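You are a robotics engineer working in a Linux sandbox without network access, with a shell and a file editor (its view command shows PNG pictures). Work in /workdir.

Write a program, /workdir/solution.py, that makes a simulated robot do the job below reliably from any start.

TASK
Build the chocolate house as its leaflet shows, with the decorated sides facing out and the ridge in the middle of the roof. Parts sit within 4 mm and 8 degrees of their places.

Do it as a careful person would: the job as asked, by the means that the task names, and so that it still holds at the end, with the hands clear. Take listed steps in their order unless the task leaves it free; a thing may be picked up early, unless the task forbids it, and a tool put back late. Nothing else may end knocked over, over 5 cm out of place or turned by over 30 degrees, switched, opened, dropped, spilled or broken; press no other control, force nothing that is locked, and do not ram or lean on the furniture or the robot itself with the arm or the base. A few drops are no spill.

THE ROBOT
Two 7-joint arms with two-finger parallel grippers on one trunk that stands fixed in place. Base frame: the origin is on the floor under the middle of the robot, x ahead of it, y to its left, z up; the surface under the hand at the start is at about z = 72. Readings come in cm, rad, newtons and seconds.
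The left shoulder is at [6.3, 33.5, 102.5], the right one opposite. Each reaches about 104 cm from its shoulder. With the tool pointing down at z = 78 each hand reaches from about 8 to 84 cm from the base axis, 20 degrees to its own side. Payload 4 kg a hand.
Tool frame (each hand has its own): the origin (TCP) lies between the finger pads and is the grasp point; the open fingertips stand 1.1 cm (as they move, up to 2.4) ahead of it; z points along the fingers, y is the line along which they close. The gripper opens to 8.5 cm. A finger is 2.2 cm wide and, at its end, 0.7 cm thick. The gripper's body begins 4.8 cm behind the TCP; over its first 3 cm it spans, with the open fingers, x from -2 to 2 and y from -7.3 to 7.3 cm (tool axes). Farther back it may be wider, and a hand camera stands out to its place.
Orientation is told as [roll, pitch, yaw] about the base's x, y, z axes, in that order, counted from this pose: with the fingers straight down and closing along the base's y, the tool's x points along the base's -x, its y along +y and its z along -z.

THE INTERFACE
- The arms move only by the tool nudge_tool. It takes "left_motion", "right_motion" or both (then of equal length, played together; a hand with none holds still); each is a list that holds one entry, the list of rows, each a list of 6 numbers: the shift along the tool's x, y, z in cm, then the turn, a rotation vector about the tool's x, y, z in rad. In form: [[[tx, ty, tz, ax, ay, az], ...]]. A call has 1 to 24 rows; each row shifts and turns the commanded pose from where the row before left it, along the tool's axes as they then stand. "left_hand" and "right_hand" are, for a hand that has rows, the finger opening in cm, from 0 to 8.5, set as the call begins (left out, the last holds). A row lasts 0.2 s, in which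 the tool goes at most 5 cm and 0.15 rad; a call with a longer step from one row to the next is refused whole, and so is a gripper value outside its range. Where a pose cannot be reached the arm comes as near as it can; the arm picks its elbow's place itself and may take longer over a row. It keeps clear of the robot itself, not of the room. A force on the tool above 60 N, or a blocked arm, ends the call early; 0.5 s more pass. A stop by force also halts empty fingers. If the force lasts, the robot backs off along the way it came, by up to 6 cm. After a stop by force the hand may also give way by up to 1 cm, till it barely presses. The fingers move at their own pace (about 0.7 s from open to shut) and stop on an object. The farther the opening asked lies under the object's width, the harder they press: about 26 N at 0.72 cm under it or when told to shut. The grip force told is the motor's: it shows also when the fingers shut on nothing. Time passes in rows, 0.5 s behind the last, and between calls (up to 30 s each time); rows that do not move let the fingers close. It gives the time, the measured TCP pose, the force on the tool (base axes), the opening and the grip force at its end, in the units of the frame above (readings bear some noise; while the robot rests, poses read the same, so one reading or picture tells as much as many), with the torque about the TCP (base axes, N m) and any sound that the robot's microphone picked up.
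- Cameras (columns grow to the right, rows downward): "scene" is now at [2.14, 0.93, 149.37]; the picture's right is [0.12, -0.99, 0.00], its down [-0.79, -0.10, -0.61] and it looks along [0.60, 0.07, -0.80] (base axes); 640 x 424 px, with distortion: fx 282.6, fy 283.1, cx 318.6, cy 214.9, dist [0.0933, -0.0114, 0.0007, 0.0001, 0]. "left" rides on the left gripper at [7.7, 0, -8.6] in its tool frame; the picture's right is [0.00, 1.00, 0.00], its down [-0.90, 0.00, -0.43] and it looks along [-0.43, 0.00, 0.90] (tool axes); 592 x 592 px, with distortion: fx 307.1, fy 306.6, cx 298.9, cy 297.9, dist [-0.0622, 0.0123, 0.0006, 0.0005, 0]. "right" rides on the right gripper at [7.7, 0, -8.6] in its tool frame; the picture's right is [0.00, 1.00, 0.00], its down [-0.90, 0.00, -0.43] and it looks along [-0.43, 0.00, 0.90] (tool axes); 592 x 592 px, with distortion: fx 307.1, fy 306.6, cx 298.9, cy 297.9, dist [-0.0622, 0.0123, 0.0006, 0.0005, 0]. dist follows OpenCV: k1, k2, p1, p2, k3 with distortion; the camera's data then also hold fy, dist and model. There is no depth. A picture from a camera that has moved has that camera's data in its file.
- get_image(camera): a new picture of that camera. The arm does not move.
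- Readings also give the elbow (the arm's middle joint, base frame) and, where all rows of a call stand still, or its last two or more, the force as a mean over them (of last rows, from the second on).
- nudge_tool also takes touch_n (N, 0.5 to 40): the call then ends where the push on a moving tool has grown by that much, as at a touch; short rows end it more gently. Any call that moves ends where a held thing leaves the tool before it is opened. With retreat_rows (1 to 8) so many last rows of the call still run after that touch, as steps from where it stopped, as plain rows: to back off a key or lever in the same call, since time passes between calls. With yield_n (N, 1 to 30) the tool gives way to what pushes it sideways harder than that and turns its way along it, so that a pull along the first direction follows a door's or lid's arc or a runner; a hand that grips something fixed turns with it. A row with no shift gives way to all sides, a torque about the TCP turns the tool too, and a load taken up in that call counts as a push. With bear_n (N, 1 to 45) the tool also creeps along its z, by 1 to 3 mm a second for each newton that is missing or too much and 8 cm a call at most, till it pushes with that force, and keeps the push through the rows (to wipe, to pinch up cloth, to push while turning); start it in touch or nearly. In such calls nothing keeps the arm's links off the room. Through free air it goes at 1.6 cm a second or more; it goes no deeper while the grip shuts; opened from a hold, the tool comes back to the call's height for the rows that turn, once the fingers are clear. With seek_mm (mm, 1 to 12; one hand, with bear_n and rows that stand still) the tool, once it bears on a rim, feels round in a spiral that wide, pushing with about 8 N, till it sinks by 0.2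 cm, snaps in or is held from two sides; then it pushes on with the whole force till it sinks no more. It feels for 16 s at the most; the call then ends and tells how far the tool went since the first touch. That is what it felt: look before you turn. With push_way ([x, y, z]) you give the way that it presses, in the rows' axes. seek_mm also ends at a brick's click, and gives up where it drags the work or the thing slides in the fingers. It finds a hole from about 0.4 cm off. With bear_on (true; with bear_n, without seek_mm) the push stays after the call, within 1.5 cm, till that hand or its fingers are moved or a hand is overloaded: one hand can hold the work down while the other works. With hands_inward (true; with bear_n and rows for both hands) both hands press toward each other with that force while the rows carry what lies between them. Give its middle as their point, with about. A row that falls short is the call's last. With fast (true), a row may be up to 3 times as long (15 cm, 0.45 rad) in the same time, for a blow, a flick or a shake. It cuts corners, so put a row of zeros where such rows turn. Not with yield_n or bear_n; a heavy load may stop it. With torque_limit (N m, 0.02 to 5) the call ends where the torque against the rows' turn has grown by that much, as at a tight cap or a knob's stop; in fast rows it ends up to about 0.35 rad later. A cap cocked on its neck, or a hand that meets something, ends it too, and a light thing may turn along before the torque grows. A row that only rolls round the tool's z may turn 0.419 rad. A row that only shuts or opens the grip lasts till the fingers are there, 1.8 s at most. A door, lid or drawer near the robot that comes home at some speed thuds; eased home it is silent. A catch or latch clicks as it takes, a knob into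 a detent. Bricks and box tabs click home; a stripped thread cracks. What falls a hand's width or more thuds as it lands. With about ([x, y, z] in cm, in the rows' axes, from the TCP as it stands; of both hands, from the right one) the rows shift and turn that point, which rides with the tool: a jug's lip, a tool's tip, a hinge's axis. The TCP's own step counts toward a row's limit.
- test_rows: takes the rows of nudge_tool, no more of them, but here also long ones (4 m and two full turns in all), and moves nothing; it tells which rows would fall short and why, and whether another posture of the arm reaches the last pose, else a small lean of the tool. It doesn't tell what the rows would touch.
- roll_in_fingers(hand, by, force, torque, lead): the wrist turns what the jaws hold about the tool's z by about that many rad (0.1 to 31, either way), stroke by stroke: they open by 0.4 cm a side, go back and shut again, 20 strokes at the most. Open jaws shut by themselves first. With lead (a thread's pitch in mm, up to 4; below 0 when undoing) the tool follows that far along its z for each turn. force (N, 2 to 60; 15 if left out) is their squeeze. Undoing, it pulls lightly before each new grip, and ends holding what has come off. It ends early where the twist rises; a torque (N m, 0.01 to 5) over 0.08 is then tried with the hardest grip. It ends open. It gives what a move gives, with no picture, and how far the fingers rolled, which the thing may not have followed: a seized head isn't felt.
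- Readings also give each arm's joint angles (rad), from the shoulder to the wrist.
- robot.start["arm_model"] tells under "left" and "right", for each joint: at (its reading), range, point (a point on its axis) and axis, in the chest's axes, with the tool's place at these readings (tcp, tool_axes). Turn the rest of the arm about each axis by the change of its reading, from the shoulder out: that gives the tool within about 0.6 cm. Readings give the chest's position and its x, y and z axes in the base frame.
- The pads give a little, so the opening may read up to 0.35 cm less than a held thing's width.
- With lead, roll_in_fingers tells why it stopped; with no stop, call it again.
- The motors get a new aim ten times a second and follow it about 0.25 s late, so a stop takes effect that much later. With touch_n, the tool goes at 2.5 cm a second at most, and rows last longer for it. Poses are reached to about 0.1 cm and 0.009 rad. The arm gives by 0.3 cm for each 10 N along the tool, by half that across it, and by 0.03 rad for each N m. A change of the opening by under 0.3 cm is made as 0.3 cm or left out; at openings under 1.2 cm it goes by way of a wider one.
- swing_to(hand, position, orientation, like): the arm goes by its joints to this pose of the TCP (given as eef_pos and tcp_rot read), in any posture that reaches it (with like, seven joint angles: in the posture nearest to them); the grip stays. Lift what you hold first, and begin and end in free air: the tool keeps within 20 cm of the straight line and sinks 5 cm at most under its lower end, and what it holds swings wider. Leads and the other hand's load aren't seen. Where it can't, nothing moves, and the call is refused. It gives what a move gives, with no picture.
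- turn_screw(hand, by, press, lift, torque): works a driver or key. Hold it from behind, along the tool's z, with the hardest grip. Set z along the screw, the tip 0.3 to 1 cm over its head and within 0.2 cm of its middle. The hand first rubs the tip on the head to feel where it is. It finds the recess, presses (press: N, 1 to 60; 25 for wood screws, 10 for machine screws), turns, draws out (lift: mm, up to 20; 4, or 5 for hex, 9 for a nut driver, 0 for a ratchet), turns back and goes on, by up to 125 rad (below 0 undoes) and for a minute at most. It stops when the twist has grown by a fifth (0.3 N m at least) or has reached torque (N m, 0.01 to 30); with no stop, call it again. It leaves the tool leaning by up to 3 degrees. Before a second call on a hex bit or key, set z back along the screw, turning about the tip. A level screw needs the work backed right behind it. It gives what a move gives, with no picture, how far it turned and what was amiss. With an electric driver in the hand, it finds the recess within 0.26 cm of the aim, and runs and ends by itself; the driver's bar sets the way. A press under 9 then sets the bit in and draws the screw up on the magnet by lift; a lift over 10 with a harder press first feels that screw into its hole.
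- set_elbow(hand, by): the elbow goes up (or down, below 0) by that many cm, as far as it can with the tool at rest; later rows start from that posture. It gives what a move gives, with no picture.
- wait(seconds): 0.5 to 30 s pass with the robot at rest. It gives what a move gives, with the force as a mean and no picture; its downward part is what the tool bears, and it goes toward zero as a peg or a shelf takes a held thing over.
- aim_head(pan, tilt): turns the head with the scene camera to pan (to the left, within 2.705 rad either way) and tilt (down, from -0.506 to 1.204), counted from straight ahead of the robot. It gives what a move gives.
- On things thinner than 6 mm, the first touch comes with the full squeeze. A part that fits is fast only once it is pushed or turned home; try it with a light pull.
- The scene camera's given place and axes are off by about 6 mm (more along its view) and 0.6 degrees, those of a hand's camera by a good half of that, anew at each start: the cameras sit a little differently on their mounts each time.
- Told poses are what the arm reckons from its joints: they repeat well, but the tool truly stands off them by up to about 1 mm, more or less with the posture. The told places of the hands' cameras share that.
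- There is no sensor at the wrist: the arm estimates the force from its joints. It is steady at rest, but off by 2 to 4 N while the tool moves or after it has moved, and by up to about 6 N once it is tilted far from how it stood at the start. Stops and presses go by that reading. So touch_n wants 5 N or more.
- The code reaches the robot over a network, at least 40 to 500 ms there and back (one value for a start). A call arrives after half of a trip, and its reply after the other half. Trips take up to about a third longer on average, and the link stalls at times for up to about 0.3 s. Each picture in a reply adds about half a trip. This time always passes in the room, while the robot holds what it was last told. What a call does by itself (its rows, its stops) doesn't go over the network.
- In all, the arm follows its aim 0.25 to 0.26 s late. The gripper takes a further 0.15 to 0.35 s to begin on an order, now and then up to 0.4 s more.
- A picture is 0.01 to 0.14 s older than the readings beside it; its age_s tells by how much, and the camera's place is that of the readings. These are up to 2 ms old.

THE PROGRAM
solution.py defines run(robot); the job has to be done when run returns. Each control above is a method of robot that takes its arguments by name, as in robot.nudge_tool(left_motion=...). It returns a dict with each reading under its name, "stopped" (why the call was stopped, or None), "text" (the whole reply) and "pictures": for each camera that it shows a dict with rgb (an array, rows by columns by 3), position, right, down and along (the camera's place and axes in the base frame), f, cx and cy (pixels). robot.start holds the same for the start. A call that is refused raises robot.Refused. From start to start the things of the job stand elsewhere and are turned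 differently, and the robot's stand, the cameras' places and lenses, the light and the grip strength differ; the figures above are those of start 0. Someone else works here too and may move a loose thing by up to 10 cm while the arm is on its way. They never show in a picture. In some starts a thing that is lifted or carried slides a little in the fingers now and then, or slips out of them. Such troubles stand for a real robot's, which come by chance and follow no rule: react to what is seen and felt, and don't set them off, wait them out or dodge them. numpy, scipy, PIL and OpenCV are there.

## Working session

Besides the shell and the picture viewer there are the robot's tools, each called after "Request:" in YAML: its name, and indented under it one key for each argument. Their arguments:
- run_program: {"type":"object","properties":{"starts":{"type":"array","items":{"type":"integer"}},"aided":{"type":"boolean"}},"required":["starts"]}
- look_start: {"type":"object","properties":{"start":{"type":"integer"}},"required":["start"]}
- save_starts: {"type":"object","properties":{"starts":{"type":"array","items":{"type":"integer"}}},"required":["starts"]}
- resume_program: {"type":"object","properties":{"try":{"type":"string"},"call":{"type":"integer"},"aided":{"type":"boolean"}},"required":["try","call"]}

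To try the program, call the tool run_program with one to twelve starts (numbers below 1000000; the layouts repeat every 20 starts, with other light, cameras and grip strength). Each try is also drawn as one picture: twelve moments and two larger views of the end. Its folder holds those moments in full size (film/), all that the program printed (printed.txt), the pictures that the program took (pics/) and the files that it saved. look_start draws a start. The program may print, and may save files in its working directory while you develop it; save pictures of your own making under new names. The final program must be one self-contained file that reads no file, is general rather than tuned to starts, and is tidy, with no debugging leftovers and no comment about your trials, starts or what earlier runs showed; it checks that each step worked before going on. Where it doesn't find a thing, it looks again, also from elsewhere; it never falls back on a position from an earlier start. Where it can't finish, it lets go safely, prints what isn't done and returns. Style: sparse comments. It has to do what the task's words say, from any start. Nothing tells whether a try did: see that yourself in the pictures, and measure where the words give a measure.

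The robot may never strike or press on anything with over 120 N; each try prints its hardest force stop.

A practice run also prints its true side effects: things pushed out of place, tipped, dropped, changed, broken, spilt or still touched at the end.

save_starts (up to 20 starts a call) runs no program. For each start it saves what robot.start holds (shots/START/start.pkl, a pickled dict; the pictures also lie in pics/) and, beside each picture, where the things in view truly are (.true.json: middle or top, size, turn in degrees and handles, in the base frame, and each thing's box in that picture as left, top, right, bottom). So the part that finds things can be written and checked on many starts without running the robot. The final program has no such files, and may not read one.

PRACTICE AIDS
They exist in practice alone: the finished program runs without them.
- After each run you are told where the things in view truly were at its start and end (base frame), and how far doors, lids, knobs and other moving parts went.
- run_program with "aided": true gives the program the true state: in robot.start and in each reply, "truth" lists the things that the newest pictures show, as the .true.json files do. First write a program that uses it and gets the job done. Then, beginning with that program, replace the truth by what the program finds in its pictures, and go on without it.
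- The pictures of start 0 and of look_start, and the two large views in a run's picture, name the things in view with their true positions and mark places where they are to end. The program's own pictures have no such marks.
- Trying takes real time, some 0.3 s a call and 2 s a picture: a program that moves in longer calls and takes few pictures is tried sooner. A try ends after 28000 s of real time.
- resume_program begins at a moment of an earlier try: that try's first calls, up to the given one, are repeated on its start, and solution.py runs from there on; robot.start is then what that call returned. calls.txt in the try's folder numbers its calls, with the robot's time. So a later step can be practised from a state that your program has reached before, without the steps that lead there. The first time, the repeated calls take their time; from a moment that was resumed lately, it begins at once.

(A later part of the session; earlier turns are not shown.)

View /workdir/v/a.png

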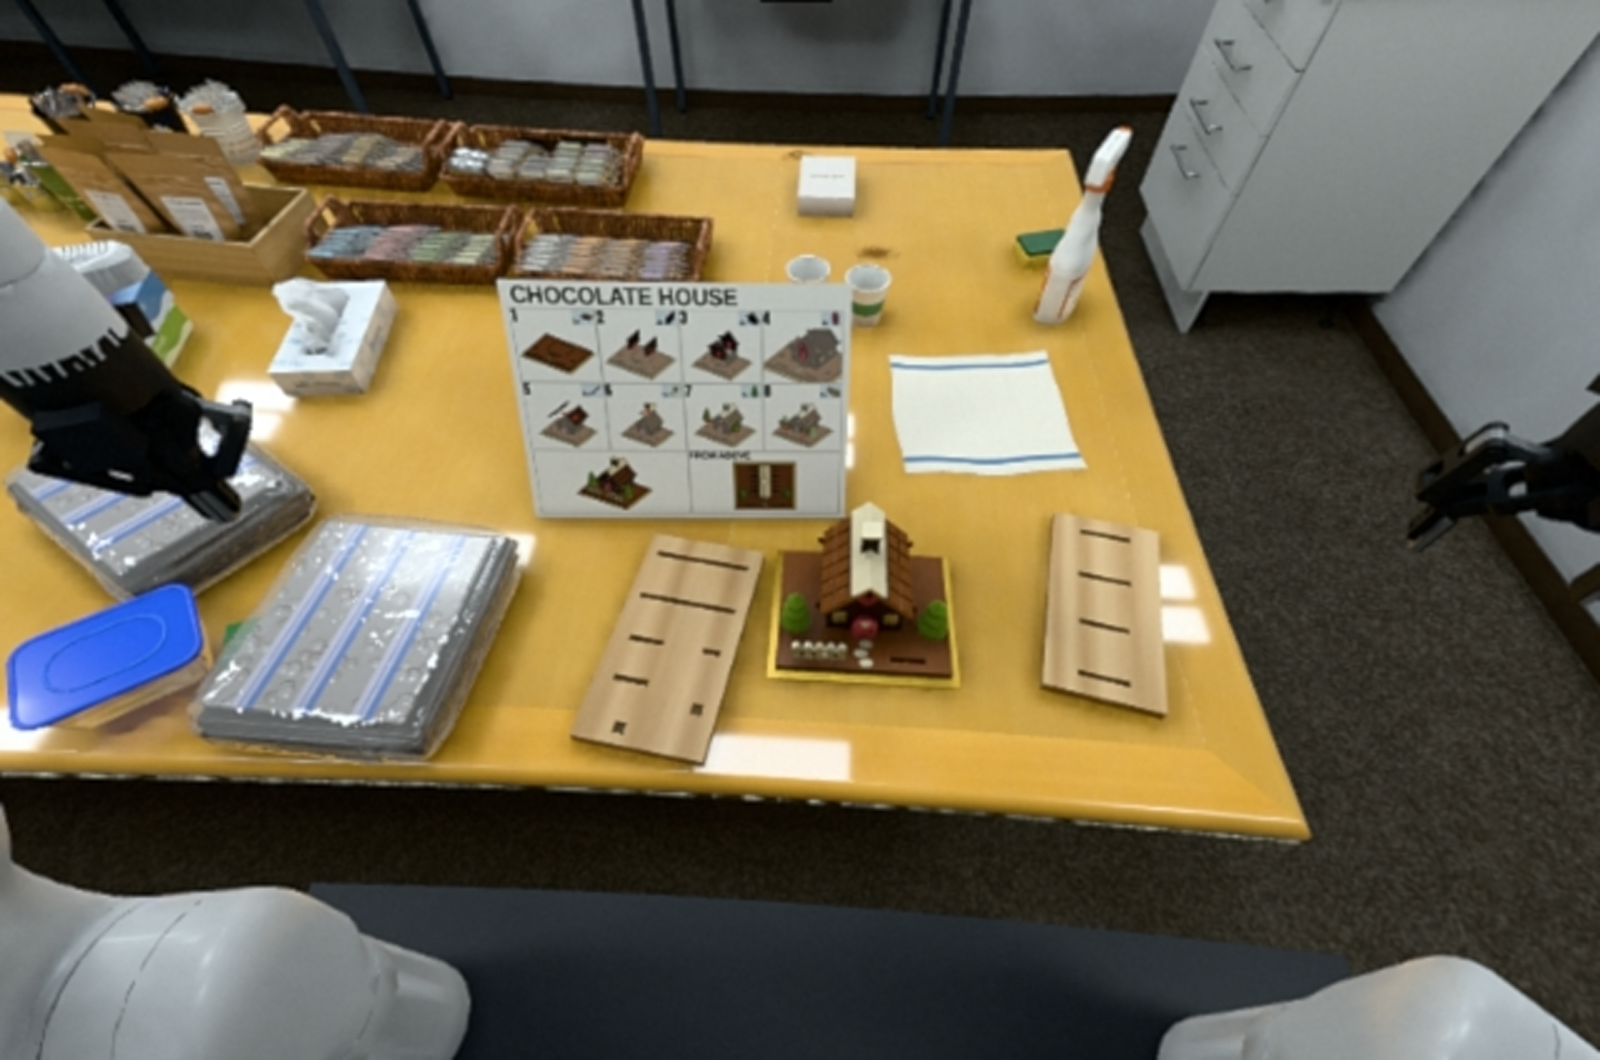

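```bash
cd /workdir; cp final_v10.py solution.py; python3 - <<'EOF'
import cv2,numpy as np,glob,os
d='runs/045_start1463'
fs=[f for f in sorted(glob.glob(d+'/pics/*.png'),key=lambda p:int(os.path.basename(p).split('_')[0])) if not os.path.basename(f).startswith('000')]
calls=[int(l.split()[0]) for l in open(d+'/calls.txt') if 'get_image' in l]
F=dict(zip(calls,fs))
print([(c,os.path.basename(f)[4:6]) for c,f in F.items() if c>430])
ims=[]
for c in (444,446,449,472,474,498):
    im=cv2.imread(F[c]);im=((im/255.)**.7*255).astype(np.uint8);cv2.putText(im,str(c),(3,14),0,.5,(255,0,0),1);ims.append(im)
cv2.imwrite('v/a.png',np.vstack([np.hstack(ims[:3]),np.hstack(ims[3:])]))
EOF
```

```text
[(431, 'ri'), (441, 'sc'), (444, 'le'), (446, 'le'), (449, 'le'), (453, 'sc'), (455, 'sc'), (458, 'le'), (460, 'le'), (463, 'le'), (467, 'sc'), (470, 'le'), (472, 'le'), (474, 'le'), (478, 'sc'), (481, 'le'), (483, 'le'), (485, 'le'), (489, 'sc'), (491, 'sc'), (494, 'le'), (496, 'le'), (498, 'le'), (504, 'ri'), (511, 'sc'), (513, 'sc'), (516, 'le'), (518, 'le'), (520, 'le'), (524, 'sc'), (527, 'le'), (529, 'le'), (531, 'le'), (535, 'sc'), (537, 'sc'), (540, 'le'), (542, 'le'), (545, 'le'), (550, 'ri'), (557, 'sc'), (559, 'sc'), (561, 'ri'), (563, 'le'), (568, 'le'), (571, 'le'), (574, 'le'), (580, 'sc'), (583, 'le'), (585, 'le'), (587, 'le'), (591, 'sc'), (594, 'le'), (596, 'le'), (599, 'le'), (602, 'le'), (610, 'sc'), (612, 'sc'), (614, 'sc'), (617, 'le'), (620, 'le'), (622, 'le'), (627, 'ri'), (631, 'sc'), (634, 'le'), (636, 'le'), (639, 'le'), (643, 'sc'), (646, 'le'), (648, 'le'), (651, 'le'), (655, 'sc'), (657, 'sc'), (660, 'le'), (662, 'le'), (665, 'le'), (668, 'le'), (670, 'le'), (678, 'sc'), (680, 'sc'), (682, 'le'), (686, 'le'), (688, 'le'), (690, 'ri')]
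```

View /workdir/v/a.png

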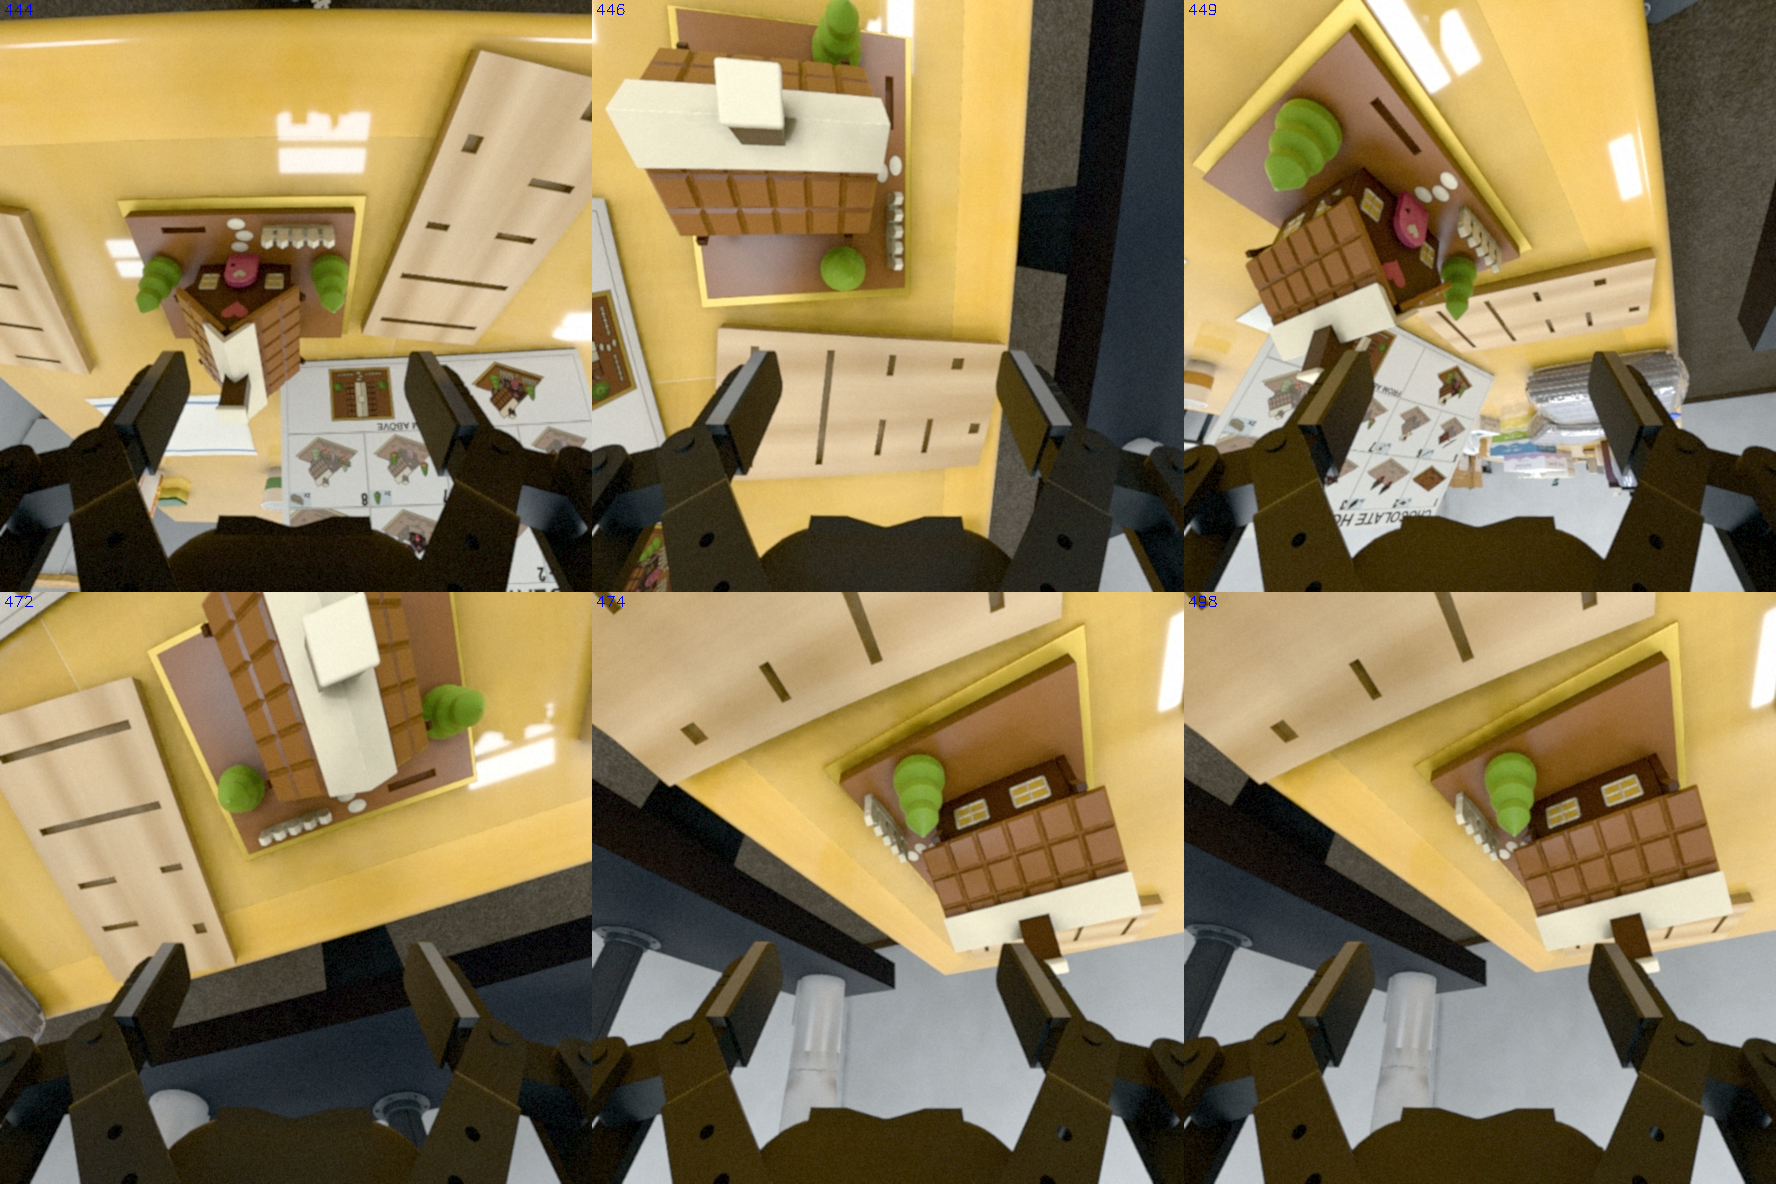

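```bash
cd /workdir; python3 - <<'EOF'
import cv2,numpy as np,glob,os
d='runs/045_start1463'
fs=[f for f in sorted(glob.glob(d+'/pics/*.png'),key=lambda p:int(os.path.basename(p).split('_')[0])) if not os.path.basename(f).startswith('000')]
calls=[int(l.split()[0]) for l in open(d+'/calls.txt') if 'get_image' in l]
F=dict(zip(calls,fs))
ims=[]
for c in (444,458,470,481,494,516,527,540,372,340):
    im=cv2.imread(F[c])[:60,250:400];im=((im/255.)**.6*255).astype(np.uint8);im=cv2.resize(im,None,fx=4,fy=4,interpolation=cv2.INTER_CUBIC);cv2.putText(im,str(c),(3,230),0,.5,(255,0,0),1);ims.append(im)
cv2.imwrite('v/a.png',np.vstack([np.hstack(ims[i:i+2]) for i in range(0,10,2)]))
EOF
cat src/b_vision.py
```

```text
# ---------------------------------------------------------------- seeing

# The colours of each material where it faces up and where it stands upright or lies in shadow.
LIT, SHADED = np.array([
    [(200, 155, 68), (135, 98, 28)], [(52, 29, 15), (38, 18, 2)], [(125, 78, 42), (70, 36, 2)],
    [(128, 80, 45), (68, 36, 2)], [(50, 26, 5), (35, 18, 2)], [(195, 160, 55), (125, 95, 15)],
    [(168, 137, 98), (105, 70, 16)], [(222, 214, 188), (105, 88, 55)], [(88, 113, 20), (62, 72, 8)],
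    [(205, 115, 130), (110, 40, 35)], [(215, 185, 105), (125, 97, 40)], [(205, 202, 192), (150, 143, 125)],
    [(18, 16, 12), (22, 17, 8)], [(100, 100, 100), (100, 100, 100)]], float).swapaxes(0, 1)
GAMMA = 1.3


def shaded(material, normal):
    return SHADED[material] + (LIT - SHADED)[material] * np.clip(normal[..., 2:], 0, 1)


class Picture:
    """A picture with its camera, and the robot's (shape, pose) bodies as they stood for it.
    Mount and slack are the corrections of the camera's told pose."""

    def __init__(self, data, mount=None, bodies=()):
        self.bodies = bodies
        self.rgb = np.asarray(data["rgb"], np.float32)
        self.focal = np.array([data["f"], data.get("fy", data["f"])])
        self.centre = np.array([data["cx"], data["cy"]])
        self.dist = np.array(data.get("dist", [0] * 5), float)
        axes = Rot.from_matrix(np.array([data["right"], data["down"], data["along"]]).T).as_matrix()
        self.told = frame(axes, data["position"])
        self.mount = mount or Thing("mount", np.eye(4))
        self.slack = Thing("slack", np.eye(4))

    @property
    def pose(self):
        return self.told @ self.mount.local @ self.slack.local

    def project(self, P):
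        T = self.pose
        C = (P - T[:3, 3]) @ T[:3, :3]
        x, y = np.moveaxis(np.clip(C[..., :2] / np.maximum(C[..., 2:], 1e-3), -1.6, 1.6), -1, 0)
        k1, k2, p1, p2, k3 = self.dist
        r = x * x + y * y
        g = 1 + r * (k1 + r * (k2 + r * k3))
        return np.stack([x * g + 2 * p1 * x * y + p2 * (r + 2 * x * x),
                         y * g + p1 * (r + 2 * y * y) + 2 * p2 * x * y], -1) * self.focal + self.centre

    def rays(self, pixels):
        xy = cv2.undistortPoints(((pixels - self.centre) / self.focal).reshape(-1, 1, 2), np.eye(3), self.dist)[:, 0]
        return unit(np.c_[xy, np.ones(len(xy))] @ self.pose[:3, :3].T)

    def meets(self, scene, rays):
        return trace([*((t.shape, t.pose) for t in scene), *self.bodies], self.pose[:3, 3], rays)

    def shows(self, pixels, margin=3):
        return ((pixels > margin) & (pixels < np.array(self.rgb.shape[1::-1]) - 1 - margin)).all(-1)

    def sample(self, pixels):
        return cv2.remap(self.rgb, pixels.astype(np.float32), None, cv2.INTER_CUBIC, borderMode=cv2.BORDER_REPLICATE)


class Edges:
    """The points of the things' outlines that a picture should show, and how well each offset across them fits."""

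    STEP = 0.25

    def __init__(self, picture, things, scene):
        self.picture, self.things = picture, things
        self.local = np.vstack([t.shape.points for t in things])
        self.which = np.repeat(np.arange(len(things)), [len(t.shape.points) for t in things])
        P = self.points()
        pixels = picture.project(P)
        along = picture.project(P + 0.01 * np.vstack([t.shape.tangents @ t.pose[:3, :3].T for t in things])) - pixels
        eye = picture.pose[:3, 3]
        distance = norm(P - eye, axis=1)
        self.normal = unit(along)[:, ::-1] * (1, -1)
        keep = picture.shows(pixels, 5) & (norm(along, axis=1) * distance > 0.003 * picture.focal[0])
        keep[0] |= not keep.any()
        pixels, distance = pixels[keep], distance[keep]
        self.select(keep)
        probes = pixels + np.array([-1.0, 1.0, -5.0, 5.0])[:, None, None] * self.normal
        index, depth, material, normal = (a.reshape(4, -1, *a.shape[1:]) for a in picture.meets(scene, picture.rays(probes)))
        own = np.array([scene.index(t) for t in things])[self.which]
        on_edge = ((index[:2] == own) & (abs(depth[:2] - distance) < 0.15 + 0.012 * distance)).any(0)
        colour = shaded(material, normal)
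        contrast = colour[1] - colour[0]
        keep = (on_edge & (depth[:2].min(0) > distance - 0.3 - 0.02 * distance) & (material < ROBOT).all(0)
                & (material[0] != material[1]) & picture.shows(pixels, 5))
        self.select(keep)
        self.pixels, self.contrast = pixels[keep], unit(contrast[keep])

    def select(self, keep):
        self.local, self.which, self.normal = self.local[keep], self.which[keep], self.normal[keep]

    def points(self):
        T = np.array([t.pose for t in self.things])[self.which]
        return np.einsum("nij,nj->ni", T[:, :3, :3], self.local) + T[:, :3, 3]

    def offsets(self):
        return ((self.picture.project(self.points()) - self.pixels) * self.normal).sum(1)

    def strength(self, reach):
        """The colour step per pixel at the offsets -reach..reach, counted as far as it goes the expected way."""
        if not len(self.pixels):
            return np.zeros((0, round(2 * reach / self.STEP) + 1))
        s = np.arange(-reach - 2, reach + 2.01, self.STEP)
        line = self.pixels[:, None] + s[:, None] * self.normal[:, None]
        side = self.normal[:, None, ::-1] * (1, -1)
        profile = sum(self.picture.sample(line + k * side) for k in (-1, 0, 1)) / 3
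        light = (np.maximum(profile, 0) / 255) ** GAMMA
        step = gaussian_filter1d(light, 0.6 / self.STEP, axis=1, order=1)[:, 8:-8] / self.STEP
        agree = (unit(np.gradient(profile, axis=1)[:, 8:-8]) * self.contrast[:, None]).sum(2)
        level = np.maximum(light.mean((1, 2)), 0.003) ** (1 / GAMMA)
        slope = 255 / GAMMA * level ** (1 - GAMMA) / (0.5 + 1.3 * level)
        return norm(step, axis=2) * np.clip(0.6 + 0.6 * agree, 0.1, 1) * slope[:, None]

    def measure(self, reach):
        """The offset of the best edge near each point, and its strength."""
        S = self.strength(reach)
        peak = np.zeros_like(S)
        peak[:, 1:-1] = S[:, 1:-1] * (S[:, 1:-1] >= S[:, :-2]) * (S[:, 1:-1] > S[:, 2:])
        s = np.linspace(-reach, reach, S.shape[1])
        k = (peak / (1 + (1.5 * s / reach) ** 2)).argmax(1).clip(1, len(s) - 2)
        i = np.arange(len(k))
        a, b, c = S[i, k - 1], S[i, k], S[i, k + 1]
        return s[k] + self.STEP * np.clip((a - c) / (2 * (a - 2 * b + c) - 1e-9), -1, 1), peak[i, k]


def spread(xyz, degrees):
    return np.r_[np.broadcast_to(xyz, 3), np.radians(np.broadcast_to(degrees, 3))] + 1e-6


def fit(pictures, things, scene, free, search=None, reaches=(5, 3, 2, 2)):
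    """Moves the free nodes (node: spread of its pose) till the things' edges lie on those in the pictures.
    Returns, for each thing, the share of its edge points that were found, and their number."""
    nodes, start = list(free), [n.local for n in free]
    sigma = np.concatenate([free[n] for n in nodes])

    def set_to(x):
        for k, node in enumerate(nodes):
            node.local = start[k] @ twist((x * sigma)[6 * k:6 * k + 6])

    def linearise(x):
        set_to(x)
        edges = [Edges(p, things, scene) for p in pictures]
        J = np.zeros((sum(len(e.pixels) for e in edges), len(x)))
        for k in np.nonzero(sigma > 2e-6)[0]:
            set_to(x + 0.01 * np.eye(len(x))[k])
            J[:, k] = np.concatenate([e.offsets() for e in edges]) / 0.01
        set_to(x)
        return edges, J

    x = np.zeros(len(sigma))
    if search:
        edges, J = linearise(x)
        x = coarse_search(edges, J, np.repeat([n in search for n in nodes], 6))
    for reach in reaches:
        edges, J = linearise(x)
        offset, strength = (np.concatenate(a) for a in zip(*[e.measure(reach) for e in edges]))
        trust = np.clip((strength - 2) / 10, 0, 1) / 0.6 ** 2
        step = np.zeros(len(x))
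        for scale in (reach / 2, reach / 3, reach / 4, reach / 4, reach / 5):
            w = trust / (1 + ((offset - J @ step) / scale) ** 2) ** 2
            step = np.linalg.solve((J.T * w) @ J + np.eye(len(x)), (J.T * w) @ offset - x)
        x = x + step
    set_to(x)
    found = (abs(offset - J @ step) < 1.0) & (strength > 3)
    which = np.concatenate([e.which for e in edges])
    return {t: (found[which == k].sum(), (which == k).sum()) for k, t in enumerate(things)}


def share(found):
    hits, total = np.sum(list(found.values()), 0)
    return hits / (total + 8)


def agreement(pictures, part, scene, expected):
    """How well the pictures bear out the part's pose, from 0 to 1. Half of it is the share of its edge points found,
    out of at least so many, half the share of those that tell about the motion that is borne out least."""
    rows, found = [], []
    for picture in pictures:
        edges = Edges(picture, [part], scene)
        P = edges.points()
        slope = np.stack([((picture.project(P + 0.01 * a) - edges.pixels) * edges.normal).sum(1) for a in (X, Y, Z)], 1)
        allowed = np.clip(8 * norm(slope, axis=1), 1, 2)
        rows.append(10 * np.c_[slope, np.cross(P - part.middle, slope) / 3] / allowed[:, None])
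        offset, strength = edges.measure(3)
        found.append((abs(offset) < allowed) & (strength > 3))
    J, found = np.vstack(rows), np.concatenate(found)
    weakest = eigh((J.T * found) @ J + 1.2 * np.eye(6), J.T @ J + 2 * np.eye(6), eigvals_only=True)[0]
    return ((found.sum() + 5) / (max(len(found), expected) + 10) + weakest) / 2


def refit(pictures, part, node, scene, close, wide):
    """Fits the part by moving the node that carries it: within the close spread, unless a search within one of the
    wide ones agrees clearly better, in edges and in colours. Returns the agreement."""
    slacks = {p.slack: spread(0.07, 0) for p in pictures[1:]}
    start, best, views = {n: n.local for n in (node, *slacks)}, None, []
    expected = 0.9 * sum(len(Edges(p, [part], scene).pixels) for p in pictures)
    afar = [(shift(x, 0, z), wide[0]) for z in (1.0, 2.0, 0, -1.0) for x in (0, -1.0, 1.0) if x or z]
    for k, (offset, reach) in enumerate([(np.eye(4), reach) for reach in (close, *wide)] + afar):
        if k and best[1] > (0.78 if k <= len(wide) else 0.55):
            break
        node.local = node.local @ offset
        if k:
            fit(pictures, [part], scene, {node: reach}, [node], (5,))
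        fit(pictures, [part], scene, {node: np.maximum(close, reach / 3), **slacks}, None, (3, 2, 2))
        agrees = agreement(pictures, part, scene, expected)
        value = agrees - (k > 0) * max(0.08, 0.5 - expected / 60) - 0.08 * (k > len(wide))
        if not k:
            nearest = part.pose
        elif value > best[0] - 0.1 and not near(part.pose, nearest, 0.1, 1.5):
            views = views or [Colours(p, [t for t in scene if t is not part]) for p in pictures]
            new, old = (rating(views, [(part.shape, np.eye(4))], T) for T in (part.pose, nearest))
            value += np.clip((new - old) / (max(abs(new), abs(old)) + 1), -1, 0.15)
        if not k or value > best[0]:
            best = value, agrees, node.local
        for n in start:
            n.local = start[n]
    node.local = best[2]
    return best[1]


def coarse_search(edges, J, active):
    """The linearised pose change, within about three spreads, that puts most points on edges."""
    if not len(J):
        return np.zeros(J.shape[1])
    reach = int(np.clip(3 * np.percentile(norm(J[:, active], axis=1), 90), 6, 60))
    S = np.vstack([e.strength(reach) for e in edges])
    pick = np.linspace(0, len(J) - 1, min(len(J), 400)).astype(int)
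    S, J = (S / (S + 10))[pick], J[pick]
    rng = np.random.default_rng(0)
    tries, width, blur = np.zeros((1, J.shape[1])), 1.4, reach / 10
    for count in (4000, 1500, 1500, 1000, 1000, 600):
        field = gaussian_filter1d(S, max(blur, 0.7) / Edges.STEP, axis=1)
        field = np.pad(field - field.mean(1, keepdims=True), ((0, 0), (1, 1)))
        tries = np.vstack([tries, tries[rng.integers(len(tries), size=count)]
                           + rng.normal(size=(count, J.shape[1])) * width * active])
        k = np.rint((tries @ J.T + reach) / Edges.STEP + 1).astype(int).clip(0, field.shape[1] - 1)
        score = field[np.arange(len(J)), k].mean(1) - 0.001 * (tries ** 2).sum(1)
        tries = tries[np.argsort(-score)[:max(5, count // 100)]]
        width, blur = min(width * 0.55, 0.4), blur * 0.6
    return tries[0]


def grooves_in_front(pictures, slab, scene):
    """Whether the pictures show the slab's grooves on its model's front, and a smooth middle on its back."""
    x, z = np.meshgrid(np.add.outer((-2, 0, 2), np.linspace(-0.7, 0.7, 15)), np.linspace(0, 5.3, 18))
    vote = 0
    for picture in pictures:
        eye = picture.pose[:3, 3]
        facing = unit(apply(inv(slab.pose), eye) - slab.shape.centre)[1]
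        P = apply(slab.pose, np.stack([x, np.full_like(x, 0.3 * np.sign(facing)), z], -1))
        pixels = picture.project(P)
        seen = (picture.meets(scene, picture.rays(pixels))[0].reshape(x.shape) == scene.index(slab)) & picture.shows(pixels)
        light = np.log(picture.sample(pixels).clip(0).mean(2) + 15).reshape(18, 3, 15)
        dips = light - np.linspace(light[..., 0], light[..., -1], 15, axis=-1)
        for k, rows in enumerate(seen.reshape(18, 3, 15).all(2).T):
            if rows.sum() > 3:
                vote -= facing * rows.mean() * np.clip(np.log(np.ptp(np.median(dips[rows, k], 0)) / 0.09 + 1e-6), -1, 1)
    return vote >= 0


def tone(rgb):
    """Brightness and two hues of the colours, in units of their usual scatter."""
    r, g, b = np.moveaxis(np.log(np.maximum(rgb, 0) + 20), -1, 0)
    return np.stack([(r + g) / 0.36, (r - g) / 0.045, (g - b) / 0.17], -1)


def likelihood(tones, material, normal, white):
    """How likely the tones are for the material, which may lie in shadow, mirror the lamps or be too dark for the camera.
    No colour can show brighter than white."""
    shadow, total = 0.3 * (tone(LIT) - tone(SHADED))[material], 0
    stretch = 1 + (shadow ** 2).sum(-1)
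    for weight, gloss in ((0.04, 0), (0.015, 0.012), (0.01, 0.04), (0.012, -0.002)):
        off = tones - tone(np.minimum(white, 255 * ((shaded(material, normal) / 255) ** 2.2 + gloss).clip(0) ** (1 / 2.2)))
        total = total + weight / (1 + ((off ** 2).sum(-1) - (off * shadow).sum(-1) ** 2 / stretch) / 5) ** 4
    return total / np.sqrt(stretch)


def exposure(rgb, bare):
    """Which of the bare pixels show the table, and the gains that give it its usual colour. Its red may be burnt out."""
    burnt, gain = rgb[..., 0] > 250, np.ones(3)
    for scatter in ((5, 3, 3), (3.5, 2, 2)):
        off = (tone(rgb * gain) - tone(LIT[TABLE])) / scatter
        off[burnt, 1] = off[burnt, 1].clip(0)
        table = bare & (norm(off, axis=-1) < 1)
        if table.sum() > 200:
            gain[:] = LIT[TABLE, 1] / np.median(rgb[table, 1])
        red, green, _ = (rgb[table & ~burnt] / LIT[TABLE]).T
        if len(red) > 200:
            gain[0] *= np.median(green / red)
    return table, gain


class Colours:
    """Tells how much better a picture's colours fit the scene with one more thing in it."""

    def __init__(self, picture, scene):
        self.picture, self.eye = picture, picture.pose[:3, 3]
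        rgb = cv2.GaussianBlur(picture.rgb, (0, 0), 0.7)
        rows, columns = np.indices(rgb.shape[:2])
        grid = np.stack([columns, rows], -1)[::3, ::3] + 1.0
        _, self.depth, material, normal = (a.reshape(*grid.shape[:2], *a.shape[1:])[rows // 3, columns // 3]
                                           for a in picture.meets(scene, picture.rays(grid)))
        self.bare = material == TABLE
        table, gain = exposure(rgb, self.bare)
        self.tones, self.white = tone(rgb * gain), 255 * gain
        cells = tuple(np.moveaxis((self.tones - self.tones.min((0, 1))).astype(int), -1, 0))
        counts = np.zeros([c.max() + 1 for c in cells])
        np.add.at(counts, cells, 1 / rows.size)
        glare = self.bare * np.clip(np.maximum(rgb[..., 1] * gain[1] - 195, rgb.min(2) - 215) / 30, 0, 1)
        self.foreign = self.bare & ~table & (glare < 0.5)
        self.plain = (0.3 * gaussian_filter(counts, 0.7)[cells] + 0.0005 + 0.02 * glare + 0.015 * (material == PAPER)
                      + 0.7 * likelihood(self.tones, material, normal, self.white) * (material < ROBOT))
        self.gains, self.known = np.zeros((len(LIT), 3, *rows.shape), np.float32), set()

    def strange(self, P):
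        """Whether clutter or the floor shows under the points, in place of the table or the known things."""
        pixels = np.rint(self.picture.project(P * (1, 1, 0) + TABLE_Z * Z)).astype(int)
        return not self.picture.shows(pixels).all() or self.foreign[pixels[:, 1], pixels[:, 0]].mean() > 0.2

    def discount(self, earlier):
        """Explains away the clutter that an earlier view from the same place shows alike."""
        if near(self.picture.told, earlier.picture.told, 0.3, 0.3):
            self.plain += 0.1 * (earlier.bare & (norm(self.tones - earlier.tones, axis=-1) < 1))

    def scorer(self, bodies, pose, count):
        """A function that rates poses, near the given one, of the (shape, local pose) bodies."""
        corners = np.vstack([apply(pose @ T, shape.corners) for shape, T in bodies]) - self.eye
        ahead = unit(corners.mean(0))
        axes = np.linalg.svd(corners - np.outer(corners @ ahead, ahead), False)[2][:2]
        flat = corners @ axes.T / np.maximum(corners @ ahead, 3)[:, None]
        cell = np.sqrt(np.ptp(flat, axis=0).prod() / count)
        grid = np.stack(np.meshgrid(*(np.arange(a + cell / 2, b + cell / 2, cell) for a, b in zip(flat.min(0), flat.max(0)))), -1)
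        rays = unit(ahead + grid.reshape(-1, 2) @ axes)
        hits = trace([(shape, pose @ T) for shape, T in bodies], self.eye, rays)
        rays, _, depth, material, normal = (a[hits[0] >= 0] for a in (rays, *hits))
        points, facing = apply(inv(pose), self.eye + rays * depth[:, None]), normal @ pose[:3, :3]
        area = (cell * depth) ** 2 / np.maximum(0.15, -(rays * normal).sum(1))
        for kind, up in product(set(material) - self.known, range(3)):
            odds = likelihood(self.tones, kind, up / 2 * Z, self.white) / self.plain
            self.gains[kind, up] = np.log(0.12 + 0.88 * odds).clip(None, 2.5)
        self.known.update(material)

        def score(poses):
            turned = poses[:, :3, :3].transpose(0, 2, 1)
            P, N = points @ turned + poses[:, None, :3, 3], facing @ turned
            pixels, distance = self.picture.project(P), norm(P - self.eye, axis=2)
            shown = self.picture.shows(pixels, 0)
            at = tuple(np.moveaxis(np.rint(pixels * shown[..., None]).astype(int)[..., ::-1], -1, 0))
            weight = area * np.maximum(0, ((self.eye - P) * N).sum(2)) / distance * (shown & (distance < self.depth[at] + 0.6))
            gain = self.gains[(material, np.rint(2 * N[..., 2].clip(0, 1)).astype(int), *at)]
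            return (weight * gain * ((self.eye[2] - TABLE_Z) / distance) ** 2).sum(1)

        return score


def rating(views, bodies, pose):
    return sum(view.scorer(bodies, pose, 2500)(pose[None])[0] for view in views)


def scan(views, bodies, groups, sway):
    """The poses at which the bodies best explain the colours, with their scores. The search begins with the groups
    of like-turned poses and then lets the best of them sway by about so much."""
    def rate(pose, count):
        scorers = [view.scorer(bodies, pose, count) for view in views]
        return lambda poses: sum(score(poses) for score in scorers)

    found = []
    for poses in groups:
        scores = rate(poses[len(poses) // 2], 120)(poses)
        found += [(scores[k], poses[k]) for k in np.argsort(-scores)[:12]]
    centre, best, rng = bodies[0][0].centre, [], np.random.default_rng(0)
    for _, T in sorted(found, key=lambda f: -f[0]):
        if len(best) < 10 and not any(near(T @ shift(*centre), B @ shift(*centre), 4, 40) for B in best):
            best.append(T)
    found = []
    for T in best:
        for count, width in ((300, 1), (300, 0.7), (800, 0.4), (1500, 0.2)):
            score = rate(T, count)
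            for _ in range(3):
                pivot = shift(*apply(T, centre))
                tries = np.array([T] + [pivot @ twist(v) @ inv(pivot) @ T for v in rng.normal(size=(40, 6)) * sway * width])
                scores = score(tries)
                T = tries[scores.argmax()]
        found.append((scores.max(), T))
    return sorted(found, key=lambda f: -f[0])
```

View /workdir/v/a.png

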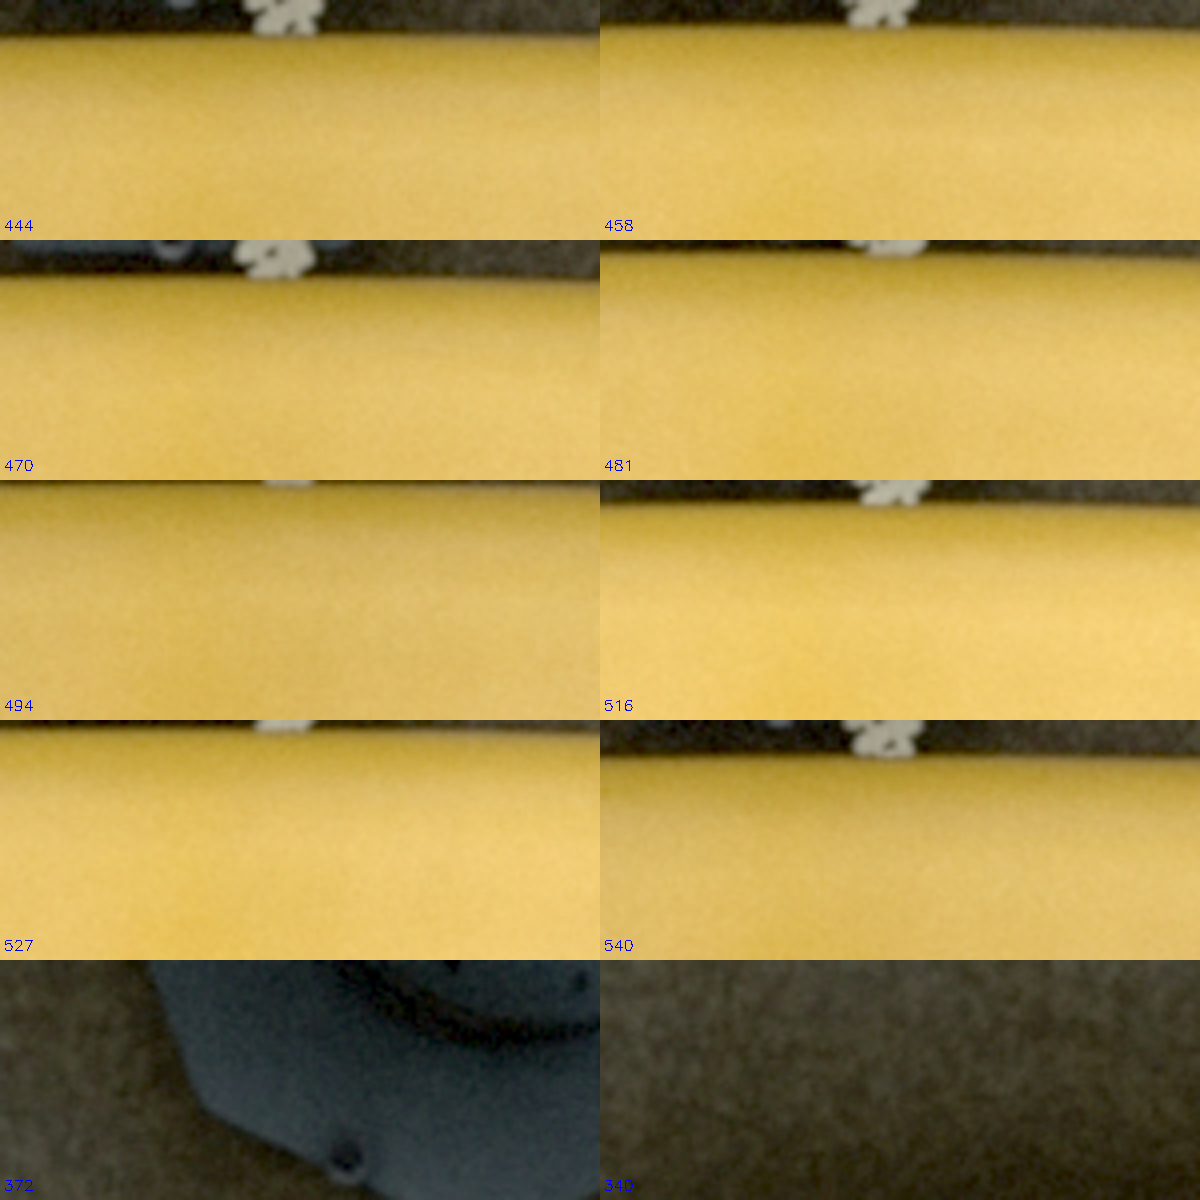

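```bash
cd /workdir; cat fk.sh; cat fake.py; cat dv.py | head -60; cat ed.py
```

```text
#!/bin/bash
export OMP_NUM_THREADS=1 OPENBLAS_NUM_THREADS=1
cd /workdir
echo "$@" | tr ' ' '\n' | xargs -P2 -I{} sh -c 'o=$(python3 fake.py {} 2>&1 | grep -v -E "swing|no truth" | tail -3); echo "{} $(grep -o "FACE.*" /tmp/fake/{}/log.txt | cut -c7- | tr "\n" " ") F$(grep -c "watch.*False" /tmp/fake/{}/log.txt) $o"'
# kinematic stand-in with rendered pictures, to catch plain bugs before a real try
import sys,os,pickle,numpy as np
os.makedirs('/tmp/fake/'+sys.argv[1],exist_ok=True);os.chdir('/tmp/fake/'+sys.argv[1])
sys.path.insert(0,'/workdir');import solution as S,dv
from solution import *
class Fake:
    class Refused(Exception): pass
    def __init__(s,i):
        s.start=pickle.load(open(f'/workdir/shots/{i}/start.pkl','rb'));s.st=dict(s.start);s.arms={h:Arm(s,h) for h in('left','right')};s.truth=dv.alltruth(i)
    def out(s):
        for h,a in s.arms.items():
            s.st[h+'_eef_pos']=a.pose[:3,3];s.st[h+'_tcp_rot']=Rot.from_matrix(a.pose[:3,:3]@DOWN).as_euler('xyz');s.st[h+'_joint angles']=a.joints;s.st[h+'_width']=a.width
        return dict(s.st)
    def nudge_tool(s,**k):
        for h,a in s.arms.items():
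            if h+'_motion' in k:
                assert len(k[h+'_motion'][0])<=24
                if h+'_hand' in k: a.width=k[h+'_hand'] or s.grip
                for r in k[h+'_motion'][0]:
                    assert norm(r[:3])<=5 and norm(r[3:])<=.15
                    a.hand.local=a.pose@twist(r);q,m=a.solve(a.pose,a.joints);a.joints=q[0]
                    if m[0]<-.5: print('unreach',h,a.pose[:3,3],q)
        return s.out()
    def swing_to(s,hand,position,orientation,like):
        a=s.arms[hand];a.hand.local=frame(Rot.from_euler('xyz',orientation).as_matrix()@DOWN,position);a.joints=np.array(like);print('swing');return s.out()
    def aim_head(s,**k): return s.out()
    def get_image(s,camera):
        d=dict(s.start['pictures'][camera])
        if camera!='scene':
            T=s.arms[camera].pose@s.arms[camera].camera;d.update(position=T[:3,3],right=T[:3,0],down=T[:3,1],along=T[:3,2])
        return dict(pictures={camera:d})
S.fit=lambda pictures,things,*a,**k:{t:(90,100) for t in things}
S.DROP_AT=set();S.agreement=lambda *a:.9
I=int(sys.argv[1]);W={t.name:t for j in (I%20,I%20+20) for t in dv.world(dv.alltruth(j))}
def loc(b,thing,pictures,reach):
    if thing.name in W: b.place(thing,W[thing.name].pose)
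    else: print('no truth',thing.name); b.place(thing,spot(50,-30,-90,73.6) if 'holder' in thing.name else spot(88,25,90,72))
    return .9
S.Builder.locate=loc
SN=S.SNAP;S.SNAP=lambda tag,**k:SN(tag,**k) if tag=='travel' and k['arm'].held else 0
f=Fake(int(sys.argv[1]));t0=S.Builder.take
def take(b,p,*a): f.grip=p.grip.width;return t0(b,p,*a)
S.Builder.take=take
S.run(f)
import pickle, json, time, os
for f in sorted(os.listdir('/workdir/src')):
    if f[0] in 'abcdefg' and f.endswith('.py'): exec(compile(open('/workdir/src/'+f).read(),f,'exec'))
Robot.scene=lambda s:s.room()
np.set_printoptions(precision=2,suppress=True,linewidth=180)
def loadp(p,mount=None):
    o=pickle.load(open(p,'rb')); pic=Picture(list(o['pictures'].values())[0],mount); pic.o=o; pic.cam=list(o['pictures'])[0]; return pic
def save(n,im): cv2.imwrite(n,np.ascontiguousarray(np.clip(im,0,255).astype(np.uint8)[:,:,::-1]))
def tile(ims,n):
    h=max(i.shape[0] for i in ims);w=max(i.shape[1] for i in ims)
    ims=[np.pad(i,((0,h-i.shape[0]),(0,w-i.shape[1]),(0,0))) for i in ims];ims+=[ims[0]*0]*(-len(ims)%n)
    return np.vstack([np.hstack(ims[i:i+n]) for i in range(0,len(ims),n)])
def overlay(pic,scene,z=2,crop=None,g=.6,dots=None):
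    H,W=pic.rgb.shape[:2];x0,y0,x1,y1=crop or (0,0,W,H)
    U,V=np.meshgrid(x0+(np.arange(int((x1-x0)*z))+.5)/z-.5,y0+(np.arange(int((y1-y0)*z))+.5)/z-.5);px=np.stack([U,V],-1)
    im=(np.clip(pic.sample(px),0,255)/255)**g*255
    if scene:
        idx,d,m,up=trace([(t.shape,t.pose) for t in scene],pic.pose[:3,3],pic.rays(px))
        L=(idx*100+m).reshape(U.shape);e=np.zeros(U.shape,bool);e[:-1]|=L[1:]!=L[:-1];e[:,:-1]|=L[:,1:]!=L[:,:-1]
        im[e]=im[e]*.3+np.array([0,255,255])*.7
    im=np.ascontiguousarray(im)
    if dots is not None:
        off,st=dots.measure(2)
        for p,o,s in zip(dots.pixels,off,st):
            cv2.circle(im,(int((p[0]-x0+.5)*z),int((p[1]-y0+.5)*z)),1,(0,255,0) if abs(o)<1 and s>3 else (255,0,0),-1)
    return im
def around(pic,P,r):
    c=pic.project(np.array(P,float));return (int(c[0]-r),int(c[1]-r),int(c[0]+r),int(c[1]+r))
def world(truth):
    S=[]
    for t in truth:
        n=t['name'].replace('chocolate ','').replace('house ','')
        if n in('base','wall holder','roof holder','ridge','leaflet'):
            h=Thing(n,spot(*t['centre'][:2],t['yaw'],72-SHAPES[n].low[2]));S.append(h)
            S+=[Thing(k,spot(x,y),h) for k,x,y in STOCK.get(n,[])]
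    return S
def alltruth(i):
    th={}
    for c in ['scene','left','right']:
        for t in json.load(open(f'/workdir/shots/{i}/pics/000_{c}.true.json'))['things']: th[(t['name'],tuple(t['centre']))]=t
    return list(th.values())
def handthing(st,h,w=None):
    g=Thing('hand',frame(Rot.from_euler('xyz',st[h+'_tcp_rot']).as_matrix()@DOWN,st[h+'_eef_pos']));g.shape=gripper(round(min(8.5,st[h+'_width']),1));return g

import glob,ast
class Run:
    def __init__(s,name):
        s.dir=name if name[0]=='/' else sorted(glob.glob(f'/workdir/runs/{name}*'))[0];s.snaps={};s.truth={}
        f=open(s.dir+'/snaps.pkl','rb')
        while True:
            try:n,tag,d=pickle.load(f)
            except Exception:break
            s.snaps[n]=(tag,d)
            if tag=='truth':
                d=dict(d['@dict']);s.truth[d['idx']]=ast.literal_eval(d['truth'])
        s.files=[p for p in sorted(glob.glob(s.dir+'/pics/*.png'),key=lambda p:int(os.path.basename(p).split('_')[0])) if not os.path.basename(p).startswith('000')]
    def rgb(s,i): return cv2.imread(s.files[i-1])[:,:,::-1].astype(np.float32)
    def pic(s,i):
        d=json.load(open(s.files[i-1][:-4]+'.json'));d['rgb']=s.rgb(i);p=Picture(d);p.idx=i;return p
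    def get(s,n):
def sub(p,a,b):
    s=open(p).read();assert s.count(a)==1,(p,a[:50],s.count(a));open(p,'w').write(s.replace(a,b))
def between_(p,a,b,new):
    s=open(p).read();i=s.index(a);j=s.index(b,i);open(p,'w').write(s[:i]+new+s[j:])
g='src/a_geom.py';v='src/b_vision.py';c='src/c_arm.py';d='src/d_plan.py';e='src/e_build.py';z='src/z_dev.py'
```

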